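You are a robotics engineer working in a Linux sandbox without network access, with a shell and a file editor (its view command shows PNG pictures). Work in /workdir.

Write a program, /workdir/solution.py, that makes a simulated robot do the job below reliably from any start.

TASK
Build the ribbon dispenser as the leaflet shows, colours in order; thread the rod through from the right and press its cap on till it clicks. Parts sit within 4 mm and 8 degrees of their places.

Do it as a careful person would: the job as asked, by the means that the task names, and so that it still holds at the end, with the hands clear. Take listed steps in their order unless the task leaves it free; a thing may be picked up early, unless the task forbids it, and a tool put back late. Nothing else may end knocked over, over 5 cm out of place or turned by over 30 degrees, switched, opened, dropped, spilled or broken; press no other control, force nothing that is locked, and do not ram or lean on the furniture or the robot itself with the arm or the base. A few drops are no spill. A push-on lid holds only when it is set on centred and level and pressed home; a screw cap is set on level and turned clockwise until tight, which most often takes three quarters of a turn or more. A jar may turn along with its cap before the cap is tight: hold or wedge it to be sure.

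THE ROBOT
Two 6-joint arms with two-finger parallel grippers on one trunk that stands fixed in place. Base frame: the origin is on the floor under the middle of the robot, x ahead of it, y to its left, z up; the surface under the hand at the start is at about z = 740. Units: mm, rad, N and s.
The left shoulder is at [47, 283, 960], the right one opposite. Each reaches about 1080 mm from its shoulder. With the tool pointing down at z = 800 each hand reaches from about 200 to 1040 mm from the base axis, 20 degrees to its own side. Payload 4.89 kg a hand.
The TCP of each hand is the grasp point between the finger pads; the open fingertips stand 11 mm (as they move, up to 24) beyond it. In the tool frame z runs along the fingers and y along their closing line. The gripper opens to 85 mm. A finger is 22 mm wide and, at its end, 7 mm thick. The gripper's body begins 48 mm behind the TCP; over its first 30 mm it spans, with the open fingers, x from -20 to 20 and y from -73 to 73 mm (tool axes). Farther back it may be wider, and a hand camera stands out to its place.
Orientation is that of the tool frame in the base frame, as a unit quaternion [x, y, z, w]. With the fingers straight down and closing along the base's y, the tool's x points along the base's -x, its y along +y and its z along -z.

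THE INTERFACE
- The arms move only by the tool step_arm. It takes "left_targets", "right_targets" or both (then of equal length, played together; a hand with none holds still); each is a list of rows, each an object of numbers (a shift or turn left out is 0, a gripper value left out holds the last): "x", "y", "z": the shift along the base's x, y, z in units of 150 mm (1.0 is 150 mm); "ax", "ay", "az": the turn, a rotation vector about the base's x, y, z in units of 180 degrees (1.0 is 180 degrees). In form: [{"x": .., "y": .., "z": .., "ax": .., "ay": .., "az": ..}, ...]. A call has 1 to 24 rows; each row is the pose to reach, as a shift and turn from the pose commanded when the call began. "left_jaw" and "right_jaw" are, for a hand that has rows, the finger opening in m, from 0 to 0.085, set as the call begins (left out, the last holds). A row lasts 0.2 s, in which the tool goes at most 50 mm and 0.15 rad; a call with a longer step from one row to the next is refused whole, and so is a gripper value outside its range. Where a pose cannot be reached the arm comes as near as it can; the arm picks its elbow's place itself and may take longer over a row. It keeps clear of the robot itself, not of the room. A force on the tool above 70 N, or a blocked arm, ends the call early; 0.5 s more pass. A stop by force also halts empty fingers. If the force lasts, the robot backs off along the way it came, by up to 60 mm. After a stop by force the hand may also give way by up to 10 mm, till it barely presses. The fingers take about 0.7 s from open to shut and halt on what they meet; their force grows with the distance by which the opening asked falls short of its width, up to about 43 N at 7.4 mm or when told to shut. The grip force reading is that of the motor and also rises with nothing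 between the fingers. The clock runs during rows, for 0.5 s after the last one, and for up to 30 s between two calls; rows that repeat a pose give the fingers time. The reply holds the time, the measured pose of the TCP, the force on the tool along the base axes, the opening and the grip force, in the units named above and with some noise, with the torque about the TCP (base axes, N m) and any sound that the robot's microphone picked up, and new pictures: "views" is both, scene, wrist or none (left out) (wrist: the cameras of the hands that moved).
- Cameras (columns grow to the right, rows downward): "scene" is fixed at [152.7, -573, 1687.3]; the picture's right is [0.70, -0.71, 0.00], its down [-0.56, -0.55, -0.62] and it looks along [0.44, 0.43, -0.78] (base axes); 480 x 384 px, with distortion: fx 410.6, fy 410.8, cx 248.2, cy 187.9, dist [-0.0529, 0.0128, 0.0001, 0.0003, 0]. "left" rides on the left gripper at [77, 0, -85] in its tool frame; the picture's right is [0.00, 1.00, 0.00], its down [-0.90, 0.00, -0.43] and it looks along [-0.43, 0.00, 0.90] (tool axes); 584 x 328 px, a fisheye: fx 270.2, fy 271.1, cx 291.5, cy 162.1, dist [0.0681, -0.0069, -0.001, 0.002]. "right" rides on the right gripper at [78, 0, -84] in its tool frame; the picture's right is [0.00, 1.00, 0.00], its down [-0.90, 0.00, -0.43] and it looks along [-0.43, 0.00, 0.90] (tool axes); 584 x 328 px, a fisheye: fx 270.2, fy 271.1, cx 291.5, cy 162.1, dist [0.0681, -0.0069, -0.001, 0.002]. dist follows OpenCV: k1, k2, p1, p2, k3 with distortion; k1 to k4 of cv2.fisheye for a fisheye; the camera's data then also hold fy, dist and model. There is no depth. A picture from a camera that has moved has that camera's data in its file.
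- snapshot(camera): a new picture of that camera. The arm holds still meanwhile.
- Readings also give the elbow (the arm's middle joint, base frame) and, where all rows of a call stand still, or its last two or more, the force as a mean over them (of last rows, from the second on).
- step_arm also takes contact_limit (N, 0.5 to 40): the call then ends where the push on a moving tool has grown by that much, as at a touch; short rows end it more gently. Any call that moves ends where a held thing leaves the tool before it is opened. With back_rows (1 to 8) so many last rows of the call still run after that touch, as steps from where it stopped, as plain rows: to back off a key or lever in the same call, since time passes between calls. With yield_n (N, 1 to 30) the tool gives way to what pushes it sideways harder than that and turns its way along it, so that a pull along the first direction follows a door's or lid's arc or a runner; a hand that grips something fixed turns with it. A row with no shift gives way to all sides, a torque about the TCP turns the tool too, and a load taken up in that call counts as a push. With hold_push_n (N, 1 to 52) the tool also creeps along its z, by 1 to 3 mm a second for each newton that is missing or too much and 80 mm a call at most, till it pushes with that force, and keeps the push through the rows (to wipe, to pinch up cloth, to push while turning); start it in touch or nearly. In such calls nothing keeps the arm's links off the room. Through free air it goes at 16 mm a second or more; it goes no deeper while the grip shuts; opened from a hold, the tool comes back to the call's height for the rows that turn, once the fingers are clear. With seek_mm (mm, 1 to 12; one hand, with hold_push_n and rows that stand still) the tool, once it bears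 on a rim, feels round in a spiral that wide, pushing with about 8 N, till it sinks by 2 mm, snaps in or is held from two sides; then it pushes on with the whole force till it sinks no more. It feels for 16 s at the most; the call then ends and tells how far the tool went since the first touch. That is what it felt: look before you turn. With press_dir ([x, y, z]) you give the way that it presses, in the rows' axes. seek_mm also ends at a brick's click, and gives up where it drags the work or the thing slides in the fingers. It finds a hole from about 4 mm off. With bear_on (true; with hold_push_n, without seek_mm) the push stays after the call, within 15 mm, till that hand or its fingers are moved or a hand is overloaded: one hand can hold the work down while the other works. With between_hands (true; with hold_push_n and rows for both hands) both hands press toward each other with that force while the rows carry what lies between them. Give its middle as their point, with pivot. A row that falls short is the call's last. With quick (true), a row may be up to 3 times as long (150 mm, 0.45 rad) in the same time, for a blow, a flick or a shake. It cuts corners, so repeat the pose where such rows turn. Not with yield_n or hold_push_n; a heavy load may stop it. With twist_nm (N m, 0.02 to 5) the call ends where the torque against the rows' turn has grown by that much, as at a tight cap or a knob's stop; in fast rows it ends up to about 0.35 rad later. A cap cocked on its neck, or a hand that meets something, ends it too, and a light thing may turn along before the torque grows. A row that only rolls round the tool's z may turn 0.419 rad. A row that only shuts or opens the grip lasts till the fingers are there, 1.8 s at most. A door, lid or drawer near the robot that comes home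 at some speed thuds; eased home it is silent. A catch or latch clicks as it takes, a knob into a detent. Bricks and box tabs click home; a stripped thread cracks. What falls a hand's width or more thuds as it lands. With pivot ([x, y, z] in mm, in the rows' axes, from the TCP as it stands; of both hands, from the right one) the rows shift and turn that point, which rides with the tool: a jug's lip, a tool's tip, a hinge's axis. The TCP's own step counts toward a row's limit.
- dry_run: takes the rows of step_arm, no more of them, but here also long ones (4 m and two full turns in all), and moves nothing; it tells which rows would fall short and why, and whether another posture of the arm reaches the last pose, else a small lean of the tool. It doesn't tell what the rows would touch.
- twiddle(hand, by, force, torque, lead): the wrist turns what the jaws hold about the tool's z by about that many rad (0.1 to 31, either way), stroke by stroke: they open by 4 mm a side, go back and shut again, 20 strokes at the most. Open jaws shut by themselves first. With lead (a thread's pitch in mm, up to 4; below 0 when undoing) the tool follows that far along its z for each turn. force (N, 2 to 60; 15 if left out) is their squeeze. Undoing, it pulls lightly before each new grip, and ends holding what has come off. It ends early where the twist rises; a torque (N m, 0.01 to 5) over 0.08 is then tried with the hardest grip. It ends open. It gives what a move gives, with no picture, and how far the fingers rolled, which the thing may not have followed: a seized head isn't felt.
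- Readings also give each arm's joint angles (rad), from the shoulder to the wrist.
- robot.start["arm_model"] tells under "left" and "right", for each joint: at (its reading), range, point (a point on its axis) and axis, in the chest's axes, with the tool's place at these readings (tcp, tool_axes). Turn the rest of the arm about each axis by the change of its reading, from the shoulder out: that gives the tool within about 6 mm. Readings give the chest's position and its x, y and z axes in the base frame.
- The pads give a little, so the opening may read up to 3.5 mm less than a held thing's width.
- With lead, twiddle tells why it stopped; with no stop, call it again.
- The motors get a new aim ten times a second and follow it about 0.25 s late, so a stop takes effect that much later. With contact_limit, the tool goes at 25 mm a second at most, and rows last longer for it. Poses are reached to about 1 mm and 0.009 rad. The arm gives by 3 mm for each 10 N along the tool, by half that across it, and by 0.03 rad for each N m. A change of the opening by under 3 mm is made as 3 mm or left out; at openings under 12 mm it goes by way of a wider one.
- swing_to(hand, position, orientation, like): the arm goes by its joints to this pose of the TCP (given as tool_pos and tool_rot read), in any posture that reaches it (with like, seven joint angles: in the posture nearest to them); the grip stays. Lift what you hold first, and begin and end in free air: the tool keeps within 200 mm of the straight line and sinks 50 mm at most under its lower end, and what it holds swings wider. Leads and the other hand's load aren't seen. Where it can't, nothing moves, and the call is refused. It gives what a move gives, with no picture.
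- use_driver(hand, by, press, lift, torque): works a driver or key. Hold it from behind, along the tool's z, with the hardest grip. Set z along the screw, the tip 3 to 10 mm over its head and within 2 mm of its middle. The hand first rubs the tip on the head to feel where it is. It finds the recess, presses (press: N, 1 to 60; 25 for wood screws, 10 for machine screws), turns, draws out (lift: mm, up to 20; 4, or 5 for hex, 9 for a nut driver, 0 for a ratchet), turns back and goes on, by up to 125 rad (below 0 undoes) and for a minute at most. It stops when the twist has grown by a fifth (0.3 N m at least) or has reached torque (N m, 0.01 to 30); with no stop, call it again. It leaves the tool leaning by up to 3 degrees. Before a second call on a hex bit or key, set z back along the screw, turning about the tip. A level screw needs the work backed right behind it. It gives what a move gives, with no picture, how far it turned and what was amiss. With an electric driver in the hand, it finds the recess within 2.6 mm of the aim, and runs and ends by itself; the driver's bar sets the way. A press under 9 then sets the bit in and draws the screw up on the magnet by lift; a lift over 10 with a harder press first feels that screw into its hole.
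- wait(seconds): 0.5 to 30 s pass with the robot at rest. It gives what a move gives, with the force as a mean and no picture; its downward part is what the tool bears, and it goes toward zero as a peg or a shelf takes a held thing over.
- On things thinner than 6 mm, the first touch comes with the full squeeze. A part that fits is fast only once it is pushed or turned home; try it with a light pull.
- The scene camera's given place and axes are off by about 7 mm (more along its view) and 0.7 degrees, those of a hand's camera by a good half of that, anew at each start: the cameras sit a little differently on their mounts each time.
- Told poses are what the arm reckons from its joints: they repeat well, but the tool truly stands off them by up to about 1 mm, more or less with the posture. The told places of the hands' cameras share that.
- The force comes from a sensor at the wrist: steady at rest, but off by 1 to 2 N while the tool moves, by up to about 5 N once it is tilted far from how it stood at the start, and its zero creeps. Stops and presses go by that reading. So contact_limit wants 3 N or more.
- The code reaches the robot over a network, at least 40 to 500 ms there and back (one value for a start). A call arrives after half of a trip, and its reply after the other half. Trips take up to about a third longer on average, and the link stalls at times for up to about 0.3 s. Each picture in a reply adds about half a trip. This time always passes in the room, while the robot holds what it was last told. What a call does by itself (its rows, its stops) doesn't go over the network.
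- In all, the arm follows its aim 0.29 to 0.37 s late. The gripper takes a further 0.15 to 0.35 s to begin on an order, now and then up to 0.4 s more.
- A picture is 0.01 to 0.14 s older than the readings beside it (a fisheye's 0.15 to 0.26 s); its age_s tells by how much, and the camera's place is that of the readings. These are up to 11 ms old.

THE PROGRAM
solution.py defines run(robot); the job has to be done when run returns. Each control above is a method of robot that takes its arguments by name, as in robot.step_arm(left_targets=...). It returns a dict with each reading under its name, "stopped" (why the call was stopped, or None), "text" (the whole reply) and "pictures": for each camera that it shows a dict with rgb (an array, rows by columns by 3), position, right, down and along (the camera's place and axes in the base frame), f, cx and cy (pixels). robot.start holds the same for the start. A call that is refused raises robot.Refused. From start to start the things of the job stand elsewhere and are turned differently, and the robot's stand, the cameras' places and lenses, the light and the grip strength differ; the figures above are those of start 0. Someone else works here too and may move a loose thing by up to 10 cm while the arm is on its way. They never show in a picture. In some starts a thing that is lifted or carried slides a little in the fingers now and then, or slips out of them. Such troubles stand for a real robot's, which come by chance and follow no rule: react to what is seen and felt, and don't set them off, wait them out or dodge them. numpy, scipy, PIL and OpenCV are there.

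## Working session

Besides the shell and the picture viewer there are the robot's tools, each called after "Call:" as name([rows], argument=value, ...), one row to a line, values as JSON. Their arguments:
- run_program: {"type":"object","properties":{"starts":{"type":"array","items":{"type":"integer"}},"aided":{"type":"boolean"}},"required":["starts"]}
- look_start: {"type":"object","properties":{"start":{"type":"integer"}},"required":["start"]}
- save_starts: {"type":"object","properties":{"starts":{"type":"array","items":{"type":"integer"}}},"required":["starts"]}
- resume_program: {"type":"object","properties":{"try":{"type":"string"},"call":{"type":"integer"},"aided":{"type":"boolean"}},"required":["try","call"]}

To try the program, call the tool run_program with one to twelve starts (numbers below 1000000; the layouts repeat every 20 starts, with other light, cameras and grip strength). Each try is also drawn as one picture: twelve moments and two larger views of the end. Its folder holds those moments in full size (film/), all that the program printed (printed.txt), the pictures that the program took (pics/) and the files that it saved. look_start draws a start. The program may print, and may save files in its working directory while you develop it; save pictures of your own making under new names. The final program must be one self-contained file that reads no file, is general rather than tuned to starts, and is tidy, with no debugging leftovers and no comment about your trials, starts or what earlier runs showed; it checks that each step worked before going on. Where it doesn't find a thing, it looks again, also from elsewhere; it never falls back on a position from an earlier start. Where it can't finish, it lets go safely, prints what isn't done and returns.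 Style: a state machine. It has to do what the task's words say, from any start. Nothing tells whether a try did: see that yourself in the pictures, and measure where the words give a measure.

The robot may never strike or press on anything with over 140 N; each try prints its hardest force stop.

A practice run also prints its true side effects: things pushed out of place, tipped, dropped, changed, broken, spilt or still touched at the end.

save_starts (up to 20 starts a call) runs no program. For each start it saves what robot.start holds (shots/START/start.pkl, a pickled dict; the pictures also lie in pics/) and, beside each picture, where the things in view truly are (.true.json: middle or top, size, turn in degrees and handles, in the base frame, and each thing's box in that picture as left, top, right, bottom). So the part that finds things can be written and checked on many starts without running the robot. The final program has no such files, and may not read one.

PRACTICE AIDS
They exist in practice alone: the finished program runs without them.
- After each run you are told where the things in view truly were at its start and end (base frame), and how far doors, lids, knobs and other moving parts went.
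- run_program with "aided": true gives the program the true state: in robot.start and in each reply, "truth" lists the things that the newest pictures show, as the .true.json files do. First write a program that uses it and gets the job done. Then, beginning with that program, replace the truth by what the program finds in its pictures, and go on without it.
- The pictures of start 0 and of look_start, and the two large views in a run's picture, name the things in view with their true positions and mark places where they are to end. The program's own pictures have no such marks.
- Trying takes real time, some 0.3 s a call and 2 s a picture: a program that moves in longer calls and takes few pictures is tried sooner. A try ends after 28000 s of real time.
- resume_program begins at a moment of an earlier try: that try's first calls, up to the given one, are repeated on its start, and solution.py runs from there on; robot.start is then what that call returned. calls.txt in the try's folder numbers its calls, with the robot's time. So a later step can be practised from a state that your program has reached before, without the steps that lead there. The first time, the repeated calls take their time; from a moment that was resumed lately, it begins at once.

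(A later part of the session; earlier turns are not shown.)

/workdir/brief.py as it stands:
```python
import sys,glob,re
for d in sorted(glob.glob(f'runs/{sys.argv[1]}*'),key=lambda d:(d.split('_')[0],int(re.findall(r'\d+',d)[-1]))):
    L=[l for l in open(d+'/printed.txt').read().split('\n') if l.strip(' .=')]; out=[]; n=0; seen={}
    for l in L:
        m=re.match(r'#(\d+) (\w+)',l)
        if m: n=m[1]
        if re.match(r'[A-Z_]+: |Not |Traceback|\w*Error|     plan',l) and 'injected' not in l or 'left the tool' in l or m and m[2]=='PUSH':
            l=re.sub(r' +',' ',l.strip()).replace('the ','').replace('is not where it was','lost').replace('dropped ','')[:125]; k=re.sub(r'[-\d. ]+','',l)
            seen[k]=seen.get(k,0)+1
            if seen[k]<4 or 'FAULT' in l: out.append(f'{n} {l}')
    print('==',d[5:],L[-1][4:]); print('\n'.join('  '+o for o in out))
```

Call:
run_program(starts=[71,73,74,76,77,78,79,80,82,84,88,90], aided=true)

```text
start 71: the program ran to its end; ended at 2071 s after 433 calls; force stops 0; side effects: none; picture: runs/028_start71/film.png
truly, at the start (base frame, mm): dispenser base middle [718.0, -3.0, 758.0], turned 89.0 degrees; end plate middle [677.0, 349.0, 776.0], turned -93.0 degrees; end plate middle [674.0, 289.0, 776.0], turned -93.0 degrees; plywood divider middle [757.0, 345.0, 773.0], turned -93.0 degrees; plywood divider middle [754.0, 291.0, 773.0], turned -93.0 degrees; plywood divider middle [751.0, 237.0, 773.0], turned -93.0 degrees; plywood divider middle [748.0, 184.0, 773.0], turned -93.0 degrees; taped ribbon roll middle [662.0, -495.0, 752.0], turned -45.0 degrees; taped ribbon roll middle [660.0, -286.0, 766.0], turned -104.0 degrees; taped ribbon roll middle [746.0, -389.0, 766.0],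 turned -6.0 degrees; taped ribbon roll middle [637.0, -374.0, 766.0], turned -104.0 degrees; taped ribbon roll middle [558.0, -64.0, 752.0], turned -5.0 degrees; headed rod middle [564.0, -310.0, 768.0], turned -106.0 degrees; ribbon guide middle [550.0, 326.0, 767.0], turned 84.0 degrees; rod cap middle [655.0, 257.0, 764.0], turned 52.0 degrees; ribbon board middle [663.0, -334.0, 755.0], turned -104.0 degrees
truly, at the end (base frame, mm): dispenser base middle [686.0, 25.0, 758.0], turned -90.0 degrees; end plate middle [694.0, 107.0, 784.0], turned -90.0 degrees; end plate middle [694.0, -57.0, 784.0], turned -90.0 degrees; plywood divider middle [757.0, 345.0, 773.0], turned -93.0 degrees; plywood divider middle [754.0, 291.0, 773.0], turned -93.0 degrees; plywood divider middle [723.0, 131.0, 765.0], turned -90.0 degrees; plywood divider middle [694.0, 73.0, 781.0], turned -90.0 degrees; taped ribbon roll middle [662.0, -495.0, 752.0], turned -45.0 degrees; taped ribbon roll middle [660.0, -286.0, 766.0], turned -104.0 degrees; taped ribbon roll middle [746.0, -389.0, 766.0], turned -6.0 degrees; taped ribbon roll middle [637.0, -374.0, 766.0], turned -104.0 degrees; taped ribbon roll middle [558.0, -64.0, 752.0], turned -5.0 degrees; headed rod middle [564.0, -310.0, 768.0], turned -106.0 degrees; ribbon guide middle [550.0, 326.0, 767.0], turned 84.0 degrees; rod cap middle [655.0, 257.0, 764.0], turned 52.0 degrees; ribbon board middle [663.0, -334.0, 755.0], turned -104.0 degrees
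e
END calls 433 real 3793 cpu 1512 clock 2070.6
                                                                                                                                                                                                                                                                                                                                                                                                                                                                                                                                                                                                                                                                                                                                                                                                                                                                                                                                                                                                                                                                                                                                                                                                                                                                                                                                                                                                                                                                                                                                                                                                                                                                                                                                                                                                                                                                                                                                                                                                                                                                                                                                                                                                                                                                                                                                                                                                                                                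                                                                                                  .

start 73: the program ran to its end; ended at 1211 s after 482 calls; force stops 0; side effects: none; picture: runs/028_start73/film.png
truly, at the start (base frame, mm): dispenser base middle [564.0, -153.0, 758.0], turned 50.0 degrees; end plate middle [620.0, 237.0, 776.0], turned -84.0 degrees; end plate middle [626.0, 177.0, 776.0], turned -84.0 degrees; plywood divider middle [700.0, 245.0, 773.0], turned -84.0 degrees; plywood divider middle [705.0, 192.0, 773.0], turned -84.0 degrees; plywood divider middle [711.0, 138.0, 773.0], turned -84.0 degrees; plywood divider middle [716.0, 84.0, 773.0], turned -84.0 degrees; taped ribbon roll middle [646.0, -541.0, 762.0], turned 87.0 degrees; taped ribbon roll middle [526.0, -389.0, 766.0], turned -2.0 degrees; taped ribbon roll middle [713.0, -377.0, 763.0], turned -16.0 degrees; taped ribbon roll middle [562.0, -460.0, 766.0], turned -88.0 degrees; taped ribbon roll middle [759.0, -266.0, 752.0], turned 167.0 degrees; headed rod middle [473.0, -421.0, 768.0], turned -90.0 degrees; ribbon guide middle [712.0, 303.0, 753.0], turned -167.0 degrees; rod cap middle [634.0, 97.0, 764.0], turned -84.0 degrees; divider board middle [623.0, 156.0, 747.0], turned -84.0 degrees
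truly, at the end (base frame, mm): dispenser base middle [639.0, -89.0, 758.0], turned -90.0 degrees; end plate middle [647.0, -7.0, 784.0], turned -90.0 degrees; end plate middle [647.0, -171.0, 784.0], turned -90.0 degrees; plywood divider middle [647.0, -137.0, 781.0], turned -90.0 degrees; plywood divider middle [647.0, -105.0, 781.0], turned -90.0 degrees; taped ribbon roll middle [648.0, -25.0, 790.0], turned 180.0 degrees; taped ribbon roll middle [646.0, -57.0, 790.0], turned 0.0 degrees; taped ribbon roll middle [647.0, -88.0, 790.0], turned -180.0 degrees; taped ribbon roll middle [647.0, -121.0, 790.0], turned 0.0 degrees; taped ribbon roll middle [648.0, -153.0, 790.0], turned 0.0 degrees; headed rod middle [646.0, -93.0, 789.0], turned 0.0 degrees; ribbon guide middle [597.0, -89.0, 775.0], turned -90.0 degrees; rod cap middle [646.0, 7.0, 789.0], turned 0.0 degrees; ribbon board middle [575.0, -415.0, 755.0], turned -88.0 degrees; satin petal box middle [460.0, -805.0, 755.0], turned -91.0 degrees; hair clip box middle [560.0, -805.0, 756.0], turned -90.0 degrees
t.
END calls 482 real 1578 cpu 165 clock 1210.7
                                                                                                                                                                                                                                                                                                                                                                                                                                                                                                                                                                                                                                                                                                                                                                                                                                                                                                                                                                                                                                                                                                                                                                                                                                                                                                         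                                                                                                                                                                                                                                                                                                                                                                                                                                                                                                                                                                                                                                                                                                                                                                                                                                                                                                                                                                                                                                                                                                                                                                                                                                         .

start 74: the program ran to its end; ended at 1546 s after 602 calls; force stops 0; side effects: none; picture: runs/028_start74/film.png
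truly, at the start (base frame, mm): dispenser base middle [708.0, -90.0, 758.0], turned -143.0 degrees; end plate middle [688.0, 312.0, 776.0], turned -95.0 degrees; end plate middle [682.0, 251.0, 776.0], turned -95.0 degrees; plywood divider middle [767.0, 305.0, 773.0], turned -95.0 degrees; plywood divider middle [763.0, 251.0, 773.0], turned -95.0 degrees; plywood divider middle [758.0, 197.0, 773.0], turned -95.0 degrees; plywood divider middle [753.0, 143.0, 773.0], turned -95.0 degrees; taped ribbon roll middle [655.0, -518.0, 759.0], turned 145.0 degrees; taped ribbon roll middle [674.0, -309.0, 766.0], turned 170.0 degrees; taped ribbon roll middle [775.0, -482.0, 766.0], turned 135.0 degrees; taped ribbon roll middle [675.0, -420.0, 766.0], turned -105.0 degrees; taped ribbon roll middle [761.0, -314.0, 766.0], turned 107.0 degrees; headed rod middle [602.0, -356.0, 768.0], turned -107.0 degrees; ribbon guide middle [599.0, 190.0, 767.0], turned 75.0 degrees; rod cap middle [676.0, 171.0, 764.0], turned -95.0 degrees; ribbon board middle [701.0, -381.0, 755.0], turned -105.0 degrees
truly, at the end (base frame, mm): dispenser base middle [649.0, -76.0, 758.0], turned -90.0 degrees; end plate middle [657.0, 6.0, 784.0], turned -90.0 degrees; end plate middle [657.0, -158.0, 784.0], turned -90.0 degrees; plywood divider middle [657.0, -124.0, 781.0], turned -90.0 degrees; plywood divider middle [657.0, -92.0, 781.0], turned -90.0 degrees; taped ribbon roll middle [656.0, -12.0, 790.0], turned 180.0 degrees; taped ribbon roll middle [657.0, -44.0, 790.0], turned 180.0 degrees; taped ribbon roll middle [657.0, -76.0, 790.0], turned 0.0 degrees; taped ribbon roll middle [657.0, -108.0, 790.0], turned 0.0 degrees; taped ribbon roll middle [657.0, -138.0, 790.0],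 turned 180.0 degrees; headed rod middle [657.0, -79.0, 789.0], turned -91.0 degrees; ribbon guide middle [607.0, -76.0, 775.0], turned 90.0 degrees; rod cap middle [658.0, 21.0, 789.0], turned 0.0 degrees; ribbon board middle [701.0, -381.0, 755.0], turned -105.0 degrees; satin petal box middle [560.0, -755.0, 755.0], turned -91.0 degrees; divider board middle [676.0, 230.0, 747.0], turned -95.0 degrees
t.
END calls 602 real 2021 cpu 247 clock 1546.1
                                                                                                                                                                                                                                                                                                                                                                                                                                                                                                                                                                                                                                                                                                                                                                                                                                                                                                                                                                                                                                                                                                                                                                                                                                                                                                                                                                                                                                                                                                                                                                                                                                                                                                                                                                                                                                                                                                                                                                                                                        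                                                                                                                                                                                                                                                                                                                                                                                                                                                                                                                          .

start 76: the program ran to its end; ended at 1199 s after 484 calls; force stops 0; side effects: none; picture: runs/028_start76/film.png
truly, at the start (base frame, mm): dispenser base middle [700.0, -23.0, 758.0], turned 153.0 degrees; end plate middle [631.0, 372.0, 776.0], turned -90.0 degrees; end plate middle [631.0, 311.0, 776.0], turned -90.0 degrees; plywood divider middle [711.0, 373.0, 773.0], turned -90.0 degrees; plywood divider middle [711.0, 319.0, 773.0], turned -90.0 degrees; plywood divider middle [712.0, 265.0, 773.0], turned -90.0 degrees; plywood divider middle [712.0, 211.0, 773.0], turned -90.0 degrees; taped ribbon roll middle [741.0, -416.0, 752.0], turned 114.0 degrees; taped ribbon roll middle [615.0, -215.0, 766.0], turned -90.0 degrees; taped ribbon roll middle [740.0, -181.0, 766.0], turned -150.0 degrees; taped ribbon roll middle [615.0, -305.0, 766.0], turned -90.0 degrees; taped ribbon roll middle [459.0, -347.0, 752.0], turned -70.0 degrees; headed rod middle [528.0, -262.0, 768.0], turned -92.0 degrees; ribbon guide middle [813.0, 360.0, 753.0], turned -73.0 degrees; rod cap middle [617.0, 270.0, 764.0], turned -33.0 degrees; divider board middle [626.0, 291.0, 747.0], turned -90.0 degrees
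truly, at the end (base frame, mm): dispenser base middle [647.0, -3.0, 758.0], turned -90.0 degrees; end plate middle [656.0, 78.0, 784.0], turned -90.0 degrees; end plate middle [655.0, -85.0, 784.0], turned -90.0 degrees; plywood divider middle [655.0, -51.0, 781.0], turned -90.0 degrees; plywood divider middle [655.0, -19.0, 781.0], turned -90.0 degrees; taped ribbon roll middle [656.0, 61.0, 790.0], turned 180.0 degrees; taped ribbon roll middle [656.0, 29.0, 790.0], turned 180.0 degrees; taped ribbon roll middle [656.0, -3.0, 790.0], turned 0.0 degrees; taped ribbon roll middle [655.0, -35.0, 790.0], turned 0.0 degrees; taped ribbon roll middle [656.0, -66.0, 790.0], turned 0.0 degrees; headed rod middle [655.0, -6.0, 789.0], turned -90.0 degrees; ribbon guide middle [605.0, -3.0, 775.0], turned -90.0 degrees; rod cap middle [656.0, 93.0, 790.0], turned 180.0 degrees; satin petal box middle [510.0, -655.0, 755.0], turned -91.0 degrees; hair clip box middle [610.0, -655.0, 756.0], turned -90.0 degrees; divider board middle [626.0, 291.0, 747.0], turned -89.0 degrees
t.
END calls 484 real 1635 cpu 183 clock 1198.8
                                                                                                                                                                                                                                                                                                                                                                                                                                                                                                                                                                                                                                                                                                                                                                                                                                                                                                                                                                                                                                                                                                                                                                                                                                                                                                                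                                                                                                                                                                                                                                                                                                                                                                                                                                                                                                                                                                                                                                                                                                                                                                                                                                                                                                                                                                                                                                                                                                                                                                                                                                  .

start 77: the program ran to its end; ended at 1317 s after 499 calls; force stops 0; side effects: none; picture: runs/028_start77/film.png
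truly, at the start (base frame, mm): dispenser base middle [598.0, -80.0, 758.0], turned 133.0 degrees; end plate middle [656.0, 312.0, 776.0], turned -99.0 degrees; end plate middle [647.0, 251.0, 776.0], turned -99.0 degrees; plywood divider middle [735.0, 299.0, 773.0], turned -99.0 degrees; plywood divider middle [727.0, 246.0, 773.0], turned -99.0 degrees; plywood divider middle [718.0, 193.0, 773.0], turned -99.0 degrees; plywood divider middle [710.0, 139.0, 773.0], turned -99.0 degrees; taped ribbon roll middle [585.0, -504.0, 759.0], turned -160.0 degrees; taped ribbon roll middle [646.0, -325.0, 766.0], turned -102.0 degrees; taped ribbon roll middle [714.0, -493.0, 766.0], turned 1.0 degrees; taped ribbon roll middle [627.0, -413.0, 766.0], turned -102.0 degrees; taped ribbon roll middle [734.0, -381.0, 766.0], turned -14.0 degrees; headed rod middle [551.0, -352.0, 768.0], turned -103.0 degrees; ribbon guide middle [546.0, 284.0, 767.0], turned -135.0 degrees; rod cap middle [634.0, 172.0, 764.0], turned -99.0 degrees; ribbon board middle [651.0, -372.0, 755.0], turned -102.0 degrees
truly, at the end (base frame, mm): dispenser base middle [624.0, -71.0, 758.0], turned -90.0 degrees; end plate middle [633.0, 11.0, 784.0], turned -91.0 degrees; end plate middle [631.0, -153.0, 784.0], turned -90.0 degrees; plywood divider middle [632.0, -119.0, 781.0], turned -90.0 degrees; plywood divider middle [632.0, -87.0, 781.0], turned -90.0 degrees; taped ribbon roll middle [633.0, -7.0, 790.0], turned -1.0 degrees; taped ribbon roll middle [632.0, -39.0, 790.0], turned 0.0 degrees; taped ribbon roll middle [632.0, -71.0, 790.0], turned 0.0 degrees; taped ribbon roll middle [631.0, -103.0, 790.0], turned 0.0 degrees; taped ribbon roll middle [631.0, -133.0, 790.0], turned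 180.0 degrees; headed rod middle [632.0, -74.0, 789.0], turned -90.0 degrees; ribbon guide middle [582.0, -71.0, 775.0], turned -91.0 degrees; rod cap middle [633.0, 25.0, 789.0], turned -1.0 degrees; ribbon board middle [651.0, -372.0, 755.0], turned -102.0 degrees; satin petal box middle [510.0, -755.0, 755.0], turned -91.0 degrees; divider board middle [638.0, 232.0, 747.0], turned -99.0 degrees
t.
END calls 499 real 1521 cpu 141 clock 1316.5
                                                                                                                                                                                                                                                                                                                                                                                                                                                                                                                                                                                                                                                                                                                                                                                                                                                                                                                                                                                                                                                                                                                                                                                                                                                                                                                                                                                                                                                                                                                                                                                                                                                                                                                                                                                                                                                                                                                                                                                                                             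                                                                                                                                                                                                                                                                                                                                                                                                                                                                                                                     .

start 78: the program ran to its end; ended at 2145 s after 593 calls; force stops 0; side effects: dispenser roll purple on the floor; picture: runs/028_start78/film.png
truly, at the start (base frame, mm): dispenser base middle [797.0, -66.0, 758.0], turned 52.0 degrees; end plate middle [737.0, 276.0, 776.0], turned -96.0 degrees; end plate middle [731.0, 215.0, 776.0], turned -96.0 degrees; plywood divider middle [816.0, 268.0, 773.0], turned -96.0 degrees; plywood divider middle [811.0, 214.0, 773.0], turned -96.0 degrees; plywood divider middle [806.0, 160.0, 773.0], turned -96.0 degrees; plywood divider middle [800.0, 107.0, 773.0], turned -96.0 degrees; taped ribbon roll middle [907.0, -275.0, 752.0], turned 121.0 degrees; taped ribbon roll middle [699.0, -308.0, 766.0], turned -90.0 degrees; taped ribbon roll middle [628.0, -92.0, 752.0], turned 111.0 degrees; taped ribbon roll middle [700.0, -398.0, 766.0], turned -90.0 degrees; taped ribbon roll middle [713.0, -515.0, 752.0], turned -3.0 degrees; headed rod middle [612.0, -356.0, 768.0], turned -94.0 degrees; ribbon guide middle [757.0, 337.0, 761.0], turned -23.0 degrees; rod cap middle [761.0, 162.0, 764.0], turned 166.0 degrees; ribbon board middle [714.0, -353.0, 755.0], turned -90.0 degrees
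truly, at the end (base frame, mm): dispenser base middle [740.0, -40.0, 758.0], turned -90.0 degrees; end plate middle [748.0, 42.0, 784.0], turned -90.0 degrees; end plate middle [748.0, -122.0, 784.0], turned -90.0 degrees; plywood divider middle [748.0, -88.0, 781.0], turned -90.0 degrees; plywood divider middle [748.0, -56.0, 781.0], turned 90.0 degrees; plywood divider middle [748.0, -24.0, 781.0], turned -90.0 degrees; plywood divider middle [747.0, 8.0, 781.0], turned -90.0 degrees; taped ribbon roll middle [747.0, 26.0, 790.0], turned 0.0 degrees; taped ribbon roll middle [748.0, -8.0, 790.0], turned 0.0 degrees; taped ribbon roll middle [747.0, -40.0, 790.0], turned 0.0 degrees; taped ribbon roll middle [747.0, -72.0, 790.0], turned 0.0 degrees; taped ribbon roll middle [239.0, -128.0, 28.0], turned -11.0 degrees; headed rod middle [612.0, -356.0, 768.0], turned -93.0 degrees; ribbon guide middle [757.0, 337.0, 761.0], turned -23.0 degrees; rod cap middle [761.0, 162.0, 764.0], turned 166.0 degrees; ribbon board middle [714.0, -353.0, 755.0], turned -90.0 degrees
de
END calls 593 real 3037 cpu 876 clock 2145.1
                                                                                                                                                                                                                                                                                                                                                                                                                                                                                                                                                                                                                                                                                                                                                                                                                                                                                                                                                                                                                                                                                                                                                                                                                                                                                                              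                                                                                                                                                                                                                                                                                                                                                                                                                                                                                                                                                                                                                                                                                                                                                                                                                                                                                                                                                                                                                                                                                                                                                                                                                                    .

start 79: the program ran to its end; ended at 915 s after 314 calls; force stops 0; side effects: none; picture: runs/028_start79/film.png
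truly, at the start (base frame, mm): dispenser base middle [704.0, 48.0, 758.0], turned -180.0 degrees; end plate middle [627.0, 374.0, 776.0], turned -94.0 degrees; end plate middle [622.0, 313.0, 776.0], turned -94.0 degrees; plywood divider middle [707.0, 368.0, 773.0], turned -94.0 degrees; plywood divider middle [703.0, 314.0, 773.0], turned -94.0 degrees; plywood divider middle [698.0, 260.0, 773.0], turned -94.0 degrees; plywood divider middle [694.0, 206.0, 773.0], turned -94.0 degrees; taped ribbon roll middle [604.0, -64.0, 752.0], turned 127.0 degrees; taped ribbon roll middle [595.0, -214.0, 766.0], turned -102.0 degrees; taped ribbon roll middle [561.0, -402.0, 752.0], turned -11.0 degrees; taped ribbon roll middle [575.0, -302.0, 766.0], turned -102.0 degrees; taped ribbon roll middle [771.0, -196.0, 760.0], turned 77.0 degrees; headed rod middle [500.0, -241.0, 768.0], turned -105.0 degrees; ribbon guide middle [527.0, 274.0, 767.0], turned -116.0 degrees; rod cap middle [617.0, 280.0, 764.0], turned -170.0 degrees; ribbon board middle [600.0, -261.0, 755.0], turned -102.0 degrees
truly, at the end (base frame, mm): dispenser base middle [708.0, 56.0, 758.0], turned -90.0 degrees; end plate middle [717.0, 137.0, 784.0], turned -90.0 degrees; end plate middle [716.0, -26.0, 784.0], turned -90.0 degrees; plywood divider middle [707.0, 368.0, 773.0], turned -94.0 degrees; plywood divider middle [703.0, 314.0, 773.0], turned -94.0 degrees; plywood divider middle [712.0, 72.0, 785.0], turned 90.0 degrees; plywood divider middle [716.0, 103.0, 781.0], turned -90.0 degrees; taped ribbon roll middle [604.0, -64.0, 752.0], turned 127.0 degrees; taped ribbon roll middle [595.0, -214.0, 766.0], turned -102.0 degrees; taped ribbon roll middle [561.0, -402.0, 752.0],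 turned -11.0 degrees; taped ribbon roll middle [575.0, -302.0, 766.0], turned -102.0 degrees; taped ribbon roll middle [771.0, -196.0, 760.0], turned 77.0 degrees; headed rod middle [500.0, -241.0, 768.0], turned -105.0 degrees; ribbon guide middle [528.0, 273.0, 767.0], turned -115.0 degrees; rod cap middle [617.0, 279.0, 764.0], turned -170.0 degrees; satin petal box middle [510.0, -655.0, 755.0], turned -91.0 degrees
ide
END calls 314 real 2104 cpu 446 clock 915.1
                                                                                                                                                                                                                                                                                                                                                                                                                                                                                                                                                                                                                                                                                                                                                                                                                                                                                                                                                                                                                                                                                                                                                                                                                                                                                                                                                                                                                                                                                                                                                                                                                                                                                                                                                                                                                                                                                                                                                                                                       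                                                                                                                                                                                                                                                                                                                                                                                                                                                                                                                                           .

start 80: the program ran to its end; ended at 1391 s after 571 calls; force stops 0; side effects: none; picture: runs/028_start80/film.png
truly, at the start (base frame, mm): dispenser base middle [592.0, -64.0, 758.0], turned -110.0 degrees; end plate middle [632.0, 324.0, 776.0], turned -95.0 degrees; end plate middle [627.0, 263.0, 776.0], turned -95.0 degrees; plywood divider middle [712.0, 317.0, 773.0], turned -95.0 degrees; plywood divider middle [707.0, 264.0, 773.0], turned -95.0 degrees; plywood divider middle [703.0, 210.0, 773.0], turned -95.0 degrees; plywood divider middle [699.0, 156.0, 773.0], turned -95.0 degrees; taped ribbon roll middle [703.0, -273.0, 763.0], turned 11.0 degrees; taped ribbon roll middle [546.0, -296.0, 766.0], turned -168.0 degrees; taped ribbon roll middle [438.0, -217.0, 759.0], turned 5.0 degrees; taped ribbon roll middle [556.0, -377.0, 766.0], turned 170.0 degrees; taped ribbon roll middle [662.0, -538.0, 752.0], turned -49.0 degrees; headed rod middle [463.0, -363.0, 768.0], turned -92.0 degrees; ribbon guide middle [509.0, 196.0, 767.0], turned 86.0 degrees; rod cap middle [642.0, 215.0, 764.0], turned 139.0 degrees; divider board middle [621.0, 243.0, 747.0], turned -95.0 degrees
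truly, at the end (base frame, mm): dispenser base middle [592.0, -64.0, 758.0], turned -110.0 degrees; end plate middle [627.0, 10.0, 784.0], turned -110.0 degrees; end plate middle [571.0, -144.0, 784.0], turned -110.0 degrees; plywood divider middle [583.0, -112.0, 781.0], turned -110.0 degrees; plywood divider middle [594.0, -82.0, 781.0], turned -110.0 degrees; plywood divider middle [605.0, -52.0, 781.0], turned -110.0 degrees; plywood divider middle [615.0, -22.0, 781.0], turned -110.0 degrees; taped ribbon roll middle [621.0, -7.0, 790.0], turned -20.0 degrees; taped ribbon roll middle [609.0, -36.0, 790.0], turned 160.0 degrees; taped ribbon roll middle [599.0, -66.0, 790.0], turned 160.0 degrees; taped ribbon roll middle [588.0, -97.0, 790.0], turned -20.0 degrees; taped ribbon roll middle [579.0, -127.0, 790.0], turned 160.0 degrees; headed rod middle [598.0, -70.0, 789.0], turned -108.0 degrees; ribbon guide middle [552.0, -50.0, 775.0], turned 70.0 degrees; rod cap middle [632.0, 24.0, 789.0], turned 160.0 degrees; ribbon board middle [565.0, -358.0, 755.0], turned -88.0 degrees
t.
END calls 571 real 1735 cpu 203 clock 1390.6
                                                                                                                                                                                                                                                                                                                                                                                                                                                                                                                                                                                                                                                                                                                                                                                                                                                                                                                                                                                                                                                                                                                                                                                                                                                                                           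                                                                                                                                                                                                                                                                                                                                                                                                                                                                                                                                                                                                                                                                                                                                                                                                                                                                                                                                                                                                                                                                                                                                                                                                                                                       .

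start 82: the program ran to its end; ended at 1704 s after 671 calls; force stops 0; side effects: none; picture: runs/028_start82/film.png
truly, at the start (base frame, mm): dispenser base middle [797.0, 42.0, 758.0], turned -39.0 degrees; end plate middle [734.0, 401.0, 776.0], turned -81.0 degrees; end plate middle [743.0, 340.0, 776.0], turned -81.0 degrees; plywood divider middle [813.0, 413.0, 773.0], turned -81.0 degrees; plywood divider middle [821.0, 359.0, 773.0], turned -81.0 degrees; plywood divider middle [829.0, 306.0, 773.0], turned -81.0 degrees; plywood divider middle [838.0, 253.0, 773.0], turned -81.0 degrees; taped ribbon roll middle [829.0, -386.0, 762.0], turned 143.0 degrees; taped ribbon roll middle [736.0, -216.0, 766.0], turned -89.0 degrees; taped ribbon roll middle [915.0, -358.0, 752.0], turned 11.0 degrees; taped ribbon roll middle [738.0, -306.0, 766.0], turned -89.0 degrees; taped ribbon roll middle [610.0, 77.0, 752.0], turned 127.0 degrees; headed rod middle [650.0, -264.0, 768.0], turned -92.0 degrees; ribbon guide middle [551.0, 270.0, 753.0], turned 83.0 degrees; rod cap middle [762.0, 301.0, 764.0], turned 90.0 degrees; ribbon board middle [752.0, -260.0, 755.0], turned -89.0 degrees
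truly, at the end (base frame, mm): dispenser base middle [747.0, 51.0, 758.0], turned -90.0 degrees; end plate middle [755.0, 133.0, 784.0], turned -90.0 degrees; end plate middle [755.0, -32.0, 784.0], turned -90.0 degrees; plywood divider middle [755.0, 3.0, 781.0], turned -90.0 degrees; plywood divider middle [755.0, 35.0, 781.0], turned -91.0 degrees; taped ribbon roll middle [756.0, 115.0, 790.0], turned -1.0 degrees; taped ribbon roll middle [755.0, 84.0, 790.0], turned -1.0 degrees; taped ribbon roll middle [755.0, 52.0, 790.0], turned 0.0 degrees; taped ribbon roll middle [755.0, 18.0, 790.0], turned 0.0 degrees; taped ribbon roll middle [754.0, -12.0, 790.0], turned -180.0 degrees; headed rod middle [755.0, 48.0, 789.0], turned 0.0 degrees; ribbon guide middle [705.0, 51.0, 775.0], turned 90.0 degrees; rod cap middle [755.0, 147.0, 789.0], turned 180.0 degrees; satin petal box middle [610.0, -655.0, 755.0], turned -91.0 degrees; hair clip box middle [710.0, -655.0, 756.0], turned -90.0 degrees; divider board middle [741.0, 320.0, 747.0], turned -81.0 degrees
t.
END calls 671 real 2186 cpu 302 clock 1703.6
                                                                                                                                                                                                                                                                                                                                                                                                                                                                                                                                                                                                                                                                                                                                                                                                                                                                                                                                                                                                                                                                                                                                                                                                                                                                                                                   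                                                                                                                                                                                                                                                                                                                                                                                                                                                                                                                                                                                                                                                                                                                                                                                                                                                                                                                                                                                                                                                                                                                                                                                                                               .

start 84: the program ran to its end; ended at 1207 s after 496 calls; force stops 0; side effects: none; picture: runs/028_start84/film.png
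truly, at the start (base frame, mm): dispenser base middle [694.0, -156.0, 758.0], turned -86.0 degrees; end plate middle [741.0, 256.0, 776.0], turned -94.0 degrees; end plate middle [736.0, 195.0, 776.0], turned -94.0 degrees; plywood divider middle [820.0, 251.0, 773.0], turned -94.0 degrees; plywood divider middle [817.0, 197.0, 773.0], turned -94.0 degrees; plywood divider middle [813.0, 143.0, 773.0], turned -94.0 degrees; plywood divider middle [810.0, 89.0, 773.0], turned -94.0 degrees; taped ribbon roll middle [863.0, -449.0, 766.0], turned 134.0 degrees; taped ribbon roll middle [732.0, -355.0, 766.0], turned -92.0 degrees; taped ribbon roll middle [903.0, -325.0, 760.0], turned -130.0 degrees; taped ribbon roll middle [697.0, -460.0, 766.0], turned -176.0 degrees; taped ribbon roll middle [857.0, -43.0, 752.0], turned 80.0 degrees; headed rod middle [644.0, -399.0, 768.0], turned -93.0 degrees; ribbon guide middle [589.0, 198.0, 765.0], turned 56.0 degrees; rod cap middle [766.0, 138.0, 764.0], turned -159.0 degrees; ribbon board middle [746.0, -401.0, 755.0], turned -92.0 degrees
truly, at the end (base frame, mm): dispenser base middle [637.0, -93.0, 758.0], turned -90.0 degrees; end plate middle [644.0, -11.0, 784.0], turned -90.0 degrees; end plate middle [645.0, -175.0, 784.0], turned -90.0 degrees; plywood divider middle [645.0, -141.0, 781.0], turned -90.0 degrees; plywood divider middle [645.0, -109.0, 781.0], turned -90.0 degrees; taped ribbon roll middle [645.0, -29.0, 790.0], turned 0.0 degrees; taped ribbon roll middle [645.0, -61.0, 790.0], turned 0.0 degrees; taped ribbon roll middle [645.0, -93.0, 790.0], turned -180.0 degrees; taped ribbon roll middle [645.0, -125.0, 790.0], turned -180.0 degrees; taped ribbon roll middle [646.0, -156.0, 790.0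], turned -180.0 degrees; headed rod middle [645.0, -96.0, 789.0], turned 0.0 degrees; ribbon guide middle [595.0, -93.0, 775.0], turned 90.0 degrees; rod cap middle [645.0, 3.0, 789.0], turned 0.0 degrees; ribbon board middle [746.0, -401.0, 755.0], turned -92.0 degrees; satin petal box middle [610.0, -805.0, 755.0], turned -91.0 degrees
t.
END calls 496 real 1659 cpu 214 clock 1207.4
                                                                                                                                                                                                                                                                                                                                                                                                                                                                                                                                                                                                                                                                                                                                                                                                                                                                                                                                                                                                                                                                                                                                                                                                                                                                                                                                                                                                                                                                                                                                                                                                                                                                                                                                                                                                                                                                                                                                                                                                                                                                                           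                                                                                                                                                                                                                                                                                                                                                                                                                                                       .

start 88: the program ran to its end; ended at 1449 s after 565 calls; force stops 0; side effects: none; picture: runs/028_start88/film.png
truly, at the start (base frame, mm): dispenser base middle [622.0, 7.0, 758.0], turned -90.0 degrees; end plate middle [594.0, 418.0, 776.0], turned -85.0 degrees; end plate middle [599.0, 358.0, 776.0], turned -85.0 degrees; plywood divider middle [673.0, 426.0, 773.0], turned -85.0 degrees; plywood divider middle [678.0, 372.0, 773.0], turned -85.0 degrees; plywood divider middle [683.0, 318.0, 773.0], turned -85.0 degrees; plywood divider middle [688.0, 265.0, 773.0], turned -85.0 degrees; taped ribbon roll middle [584.0, -399.0, 759.0], turned 84.0 degrees; taped ribbon roll middle [599.0, -200.0, 766.0], turned 49.0 degrees; taped ribbon roll middle [472.0, -36.0, 752.0], turned 8.0 degrees; taped ribbon roll middle [589.0, -301.0, 766.0], turned -102.0 degrees; taped ribbon roll middle [412.0, -219.0, 752.0], turned -80.0 degrees; headed rod middle [513.0, -241.0, 768.0], turned -106.0 degrees; ribbon guide middle [486.0, 147.0, 761.0], turned -99.0 degrees; rod cap middle [583.0, 314.0, 764.0], turned -10.0 degrees; divider board middle [596.0, 337.0, 747.0], turned -85.0 degrees
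truly, at the end (base frame, mm): dispenser base middle [622.0, 7.0, 758.0], turned -90.0 degrees; end plate middle [629.0, 89.0, 784.0], turned -90.0 degrees; end plate middle [630.0, -75.0, 784.0], turned -90.0 degrees; plywood divider middle [630.0, -41.0, 781.0], turned -90.0 degrees; plywood divider middle [630.0, -9.0, 781.0], turned -90.0 degrees; taped ribbon roll middle [629.0, 71.0, 790.0], turned -180.0 degrees; taped ribbon roll middle [630.0, 39.0, 790.0], turned -180.0 degrees; taped ribbon roll middle [630.0, 7.0, 790.0], turned 0.0 degrees; taped ribbon roll middle [629.0, -25.0, 790.0], turned -180.0 degrees; taped ribbon roll middle [630.0, -56.0, 790.0], turned 0.0 degrees; headed rod middle [630.0, 4.0, 789.0], turned -85.0 degrees; ribbon guide middle [580.0, 7.0, 775.0], turned -90.0 degrees; rod cap middle [630.0, 103.0, 789.0], turned 0.0 degrees; satin petal box middle [460.0, -655.0, 755.0], turned -91.0 degrees; hair clip box middle [560.0, -655.0, 756.0], turned -90.0 degrees; divider board middle [596.0, 337.0, 747.0], turned -85.0 degrees
t.
END calls 565 real 1653 cpu 163 clock 1449.1
                                                                                                                                                                                                                                                                                                                                                                                                                                                                                                                                                                                                                                                                                                                                                                                                                                                                                                                                                                                                                                                                                                                                                                                                                                                                                                                 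                                                                                                                                                                                                                                                                                                                                                                                                                                                                                                                                                                                                                                                                                                                                                                                                                                                                                                                                                                                                                                                                                                                                                                                                                                 .

start 90: the program ran to its end; ended at 1523 s after 583 calls; force stops 0; side effects: none; picture: runs/028_start90/film.png
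truly, at the start (base frame, mm): dispenser base middle [764.0, -17.0, 758.0], turned -141.0 degrees; end plate middle [842.0, 336.0, 776.0], turned -101.0 degrees; end plate middle [831.0, 276.0, 776.0], turned -101.0 degrees; plywood divider middle [921.0, 321.0, 773.0], turned -101.0 degrees; plywood divider middle [911.0, 268.0, 773.0], turned -101.0 degrees; plywood divider middle [901.0, 215.0, 773.0], turned -101.0 degrees; plywood divider middle [891.0, 162.0, 773.0], turned -101.0 degrees; taped ribbon roll middle [852.0, -492.0, 752.0], turned -70.0 degrees; taped ribbon roll middle [748.0, -254.0, 766.0], turned 89.0 degrees; taped ribbon roll middle [881.0, -361.0, 766.0], turned 111.0 degrees; taped ribbon roll middle [758.0, -368.0, 766.0], turned -158.0 degrees; taped ribbon roll middle [890.0, -228.0, 766.0], turned 175.0 degrees; headed rod middle [676.0, -323.0, 768.0], turned -86.0 degrees; ribbon guide middle [963.0, 163.0, 753.0], turned -111.0 degrees; rod cap middle [770.0, 239.0, 764.0], turned 106.0 degrees; ribbon board middle [778.0, -315.0, 755.0], turned -87.0 degrees
truly, at the end (base frame, mm): dispenser base middle [679.0, -9.0, 758.0], turned -90.0 degrees; end plate middle [688.0, 73.0, 784.0], turned -90.0 degrees; end plate middle [687.0, -91.0, 784.0], turned -90.0 degrees; plywood divider middle [687.0, -57.0, 781.0], turned 90.0 degrees; plywood divider middle [687.0, -25.0, 781.0], turned -90.0 degrees; taped ribbon roll middle [688.0, 55.0, 790.0], turned 179.0 degrees; taped ribbon roll middle [687.0, 23.0, 790.0], turned 180.0 degrees; taped ribbon roll middle [687.0, -9.0, 790.0], turned -1.0 degrees; taped ribbon roll middle [687.0, -41.0, 790.0], turned 0.0 degrees; taped ribbon roll middle [686.0, -71.0, 790.0], turned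 0.0 degrees; headed rod middle [688.0, -12.0, 789.0], turned 0.0 degrees; ribbon guide middle [637.0, -9.0, 775.0], turned -91.0 degrees; rod cap middle [688.0, 87.0, 789.0], turned 0.0 degrees; satin petal box middle [660.0, -705.0, 755.0], turned -91.0 degrees; ribbon board middle [778.0, -315.0, 755.0], turned -87.0 degrees; hair clip box middle [760.0, -705.0, 756.0], turned -90.0 degrees
t.
END calls 583 real 1961 cpu 224 clock 1522.8
                                                                                                                                                                                                                                                                                                                                                                                                                                                                                                                                                                                                                                                                                                                                                                                                                                                                                                                                                                                                                                                                                                                                                                                                                                                                                                                                                                                                                                                                                                                                                                                                                                                                                                                                                                                                                                                                                                                                                                                                                                   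                                                                                                                                                                                                                                                                                                                                                                                                                                                                                                               .
```

```bash
cd /workdir; for s in 71 78 79; do python brief.py 028_start$s; done; wc -l v/synth1.txt; grep -v 'OK [0-9]* cpu [0-9]* $' v/synth1.txt | cut -c1-260
```

```text
== 028_start71 calls 433 real 3793 cpu 1512 clock 2070.6
  31 TAKE: base lost
  93 FAULT: end plate carry row 2 of 6 at [684. 268. 831.] base [-243. -3. 91.] up [-0. -0. 1.]
  110 plan: hold 84 left merit -21 up [ 1. -0. 0.] spot None
  154 #156 stopped in row 7 (left hand): held thing left tool; commanded pose is now measured one ['heard: thud']
  154 CARRY: divider slipped out of fingers
  170 LOCATE: divider lost
  188 LOCATE: divider lost
  206 LOCATE: divider lost
  432 Not done: divider, divider, divider, white roll, green roll, red roll, yellow roll, purple roll, rod, cap, guide
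== 028_start78 calls 593 real 3037 cpu 876 clock 2145.1
  152 FAULT: divider carry row 1 of 10 at [811. 214. 850.] base [-255. 71. 110.] up [ 0. -0. 1.]
  170 plan: hold 52 left merit -4 up [0.86 0.02 0.51] spot [765. 495. 742.]
  177 #178 stopped in row 12 (left hand): held thing left tool; commanded pose is now measured one []
  177 SET_DOWN: divider slipped out of fingers
  192 plan: hold 74 left merit -14 up [1. 0. 0.02] spot None
  307 FAULT: green roll carry row 0 of 26 at [ 780. -305. 810.] base [264. 40. 70.] up [0.2 0.2 1. ]
  417 FAULT: purple roll carry row 4 of 7 at [ 687. -144. 849.] base [103. -53. 109.] up [ 1. 0. -0.]
  425 SEARCH: purple roll is nowhere on table
  481 SEARCH: purple roll is nowhere on table
  537 SEARCH: purple roll is nowhere on table
  591 Not done: purple roll, rod, cap, guide
== 028_start79 calls 314 real 2104 cpu 446 clock 915.1
  31 plan: hold 1 left merit 27 up [0. 0. 1.] spot None
  112 #114 stopped in row 11 (left hand): held thing left tool; commanded pose is now measured one []
  112 CARRY: divider slipped out of fingers
  128 LOCATE: divider lost
  160 plan: hold 6 left merit 6 up [0. 1. 0.01] spot None
  175 LOWER: divider does not go in
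  186 LOWER: divider does not go in
  197 LOWER: divider does not go in
  307 #310 stopped in row 2 (left hand): held thing left tool; commanded pose is now measured one []
  307 LOWER: divider slipped out of fingers
  312 Not done: divider, divider, divider, white roll, green roll, red roll, yellow roll, purple roll, rod, cap, guide
89 v/synth1.txt
44 (526, -150) FAIL 101 cpu 53 LOCATE: no room for the base | Not done: base, end plate, end plate, divider, divider, divider, divider, white roll, green roll, re
53 (526, -150) FAIL 101 cpu 46 LOCATE: no room for the base | Not done: base, end plate, end plate, divider, divider, divider, divider, white roll, green roll, re
57 (376, 50) OK 294 cpu 29 #227 SET_DOWN rod
79 (376, 100) FAIL 265 cpu 71 #228 SET_DOWN rod | SET_DOWN: no clear way for the left hand | #230 SET_DOWN rod | #232 SET_DOWN rod | #234 SET_DOWN rod | #236 SET_DOWN rod
99 (576, 0) OK 299 cpu 109 #129 SET_DOWN white roll
108 (376, 100) OK 291 cpu 31 #224 SET_DOWN rod
```

```bash
cd /workdir; ls; wc -l src/*.py; cat v/synth1.txt | wc -l; grep -v 'OK [0-9]* cpu [0-9]* $' v/synth1.txt; ps aux | grep -c synth
```

```text
brief.py
build.py
cal.pkl
cam0.py
dbg.py
dev.py
e1.py
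e2.py
e3.py
e4.py
ed.py
ev.py
ex
layouts.pkl
mk.sh
mock.py
moved.py
p.py
pics
replay.py
runs
shots
sol_synth.py
solution.py
src
src_019
src_020
src_021
src_026
src_old
start0
summ.py
synth.py
t1.py
t10.py
t11.py
t12.py
t13.py
t14.py
t15.py
t16.py
t17.py
t18.py
t19.py
t2.py
t20.py
t21.py
t22.py
t23.py
t24.py
t25.py
t26.py
t27.py
t28.py
t3.py
t30.py
t31.py
t32.py
t33.py
t34.py
t35.py
t36.py
t37.py
t38.py
t39.py
t4.py
t40.py
t41.py
t42.py
t43.py
t44.py
t45.py
t46.py
t47.py
t48.py
t49.py
t5.py
t50.py
t51.py
t52.py
t53.py
t54.py
t55.py
t56.py
t57.py
t58.py
t59.py
t6.py
t60.py
t7.py
t8.py
t9.py
tools.py
v
   227 src/a_geometry.py
   143 src/b_shapes.py
   262 src/c_vision.py
   231 src/d_search.py
   209 src/e_hand.py
   148 src/f_bench.py
   247 src/g_parts.py
   440 src/h_workshop.py
   352 src/i_job.py
  2259 total
92
44 (526, -150) FAIL 101 cpu 53 LOCATE: no room for the base | Not done: base, end plate, end plate, divider, divider, divider, divider, white roll, green roll, re
53 (526, -150) FAIL 101 cpu 46 LOCATE: no room for the base | Not done: base, end plate, end plate, divider, divider, divider, divider, white roll, green roll, re
57 (376, 50) OK 294 cpu 29 #227 SET_DOWN rod
79 (376, 100) FAIL 265 cpu 71 #228 SET_DOWN rod | SET_DOWN: no clear way for the left hand | #230 SET_DOWN rod | #232 SET_DOWN rod | #234 SET_DOWN rod | #236 SET_DOWN rod
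99 (576, 0) OK 299 cpu 109 #129 SET_DOWN white roll
108 (376, 100) OK 291 cpu 31 #224 SET_DOWN rod
4
```

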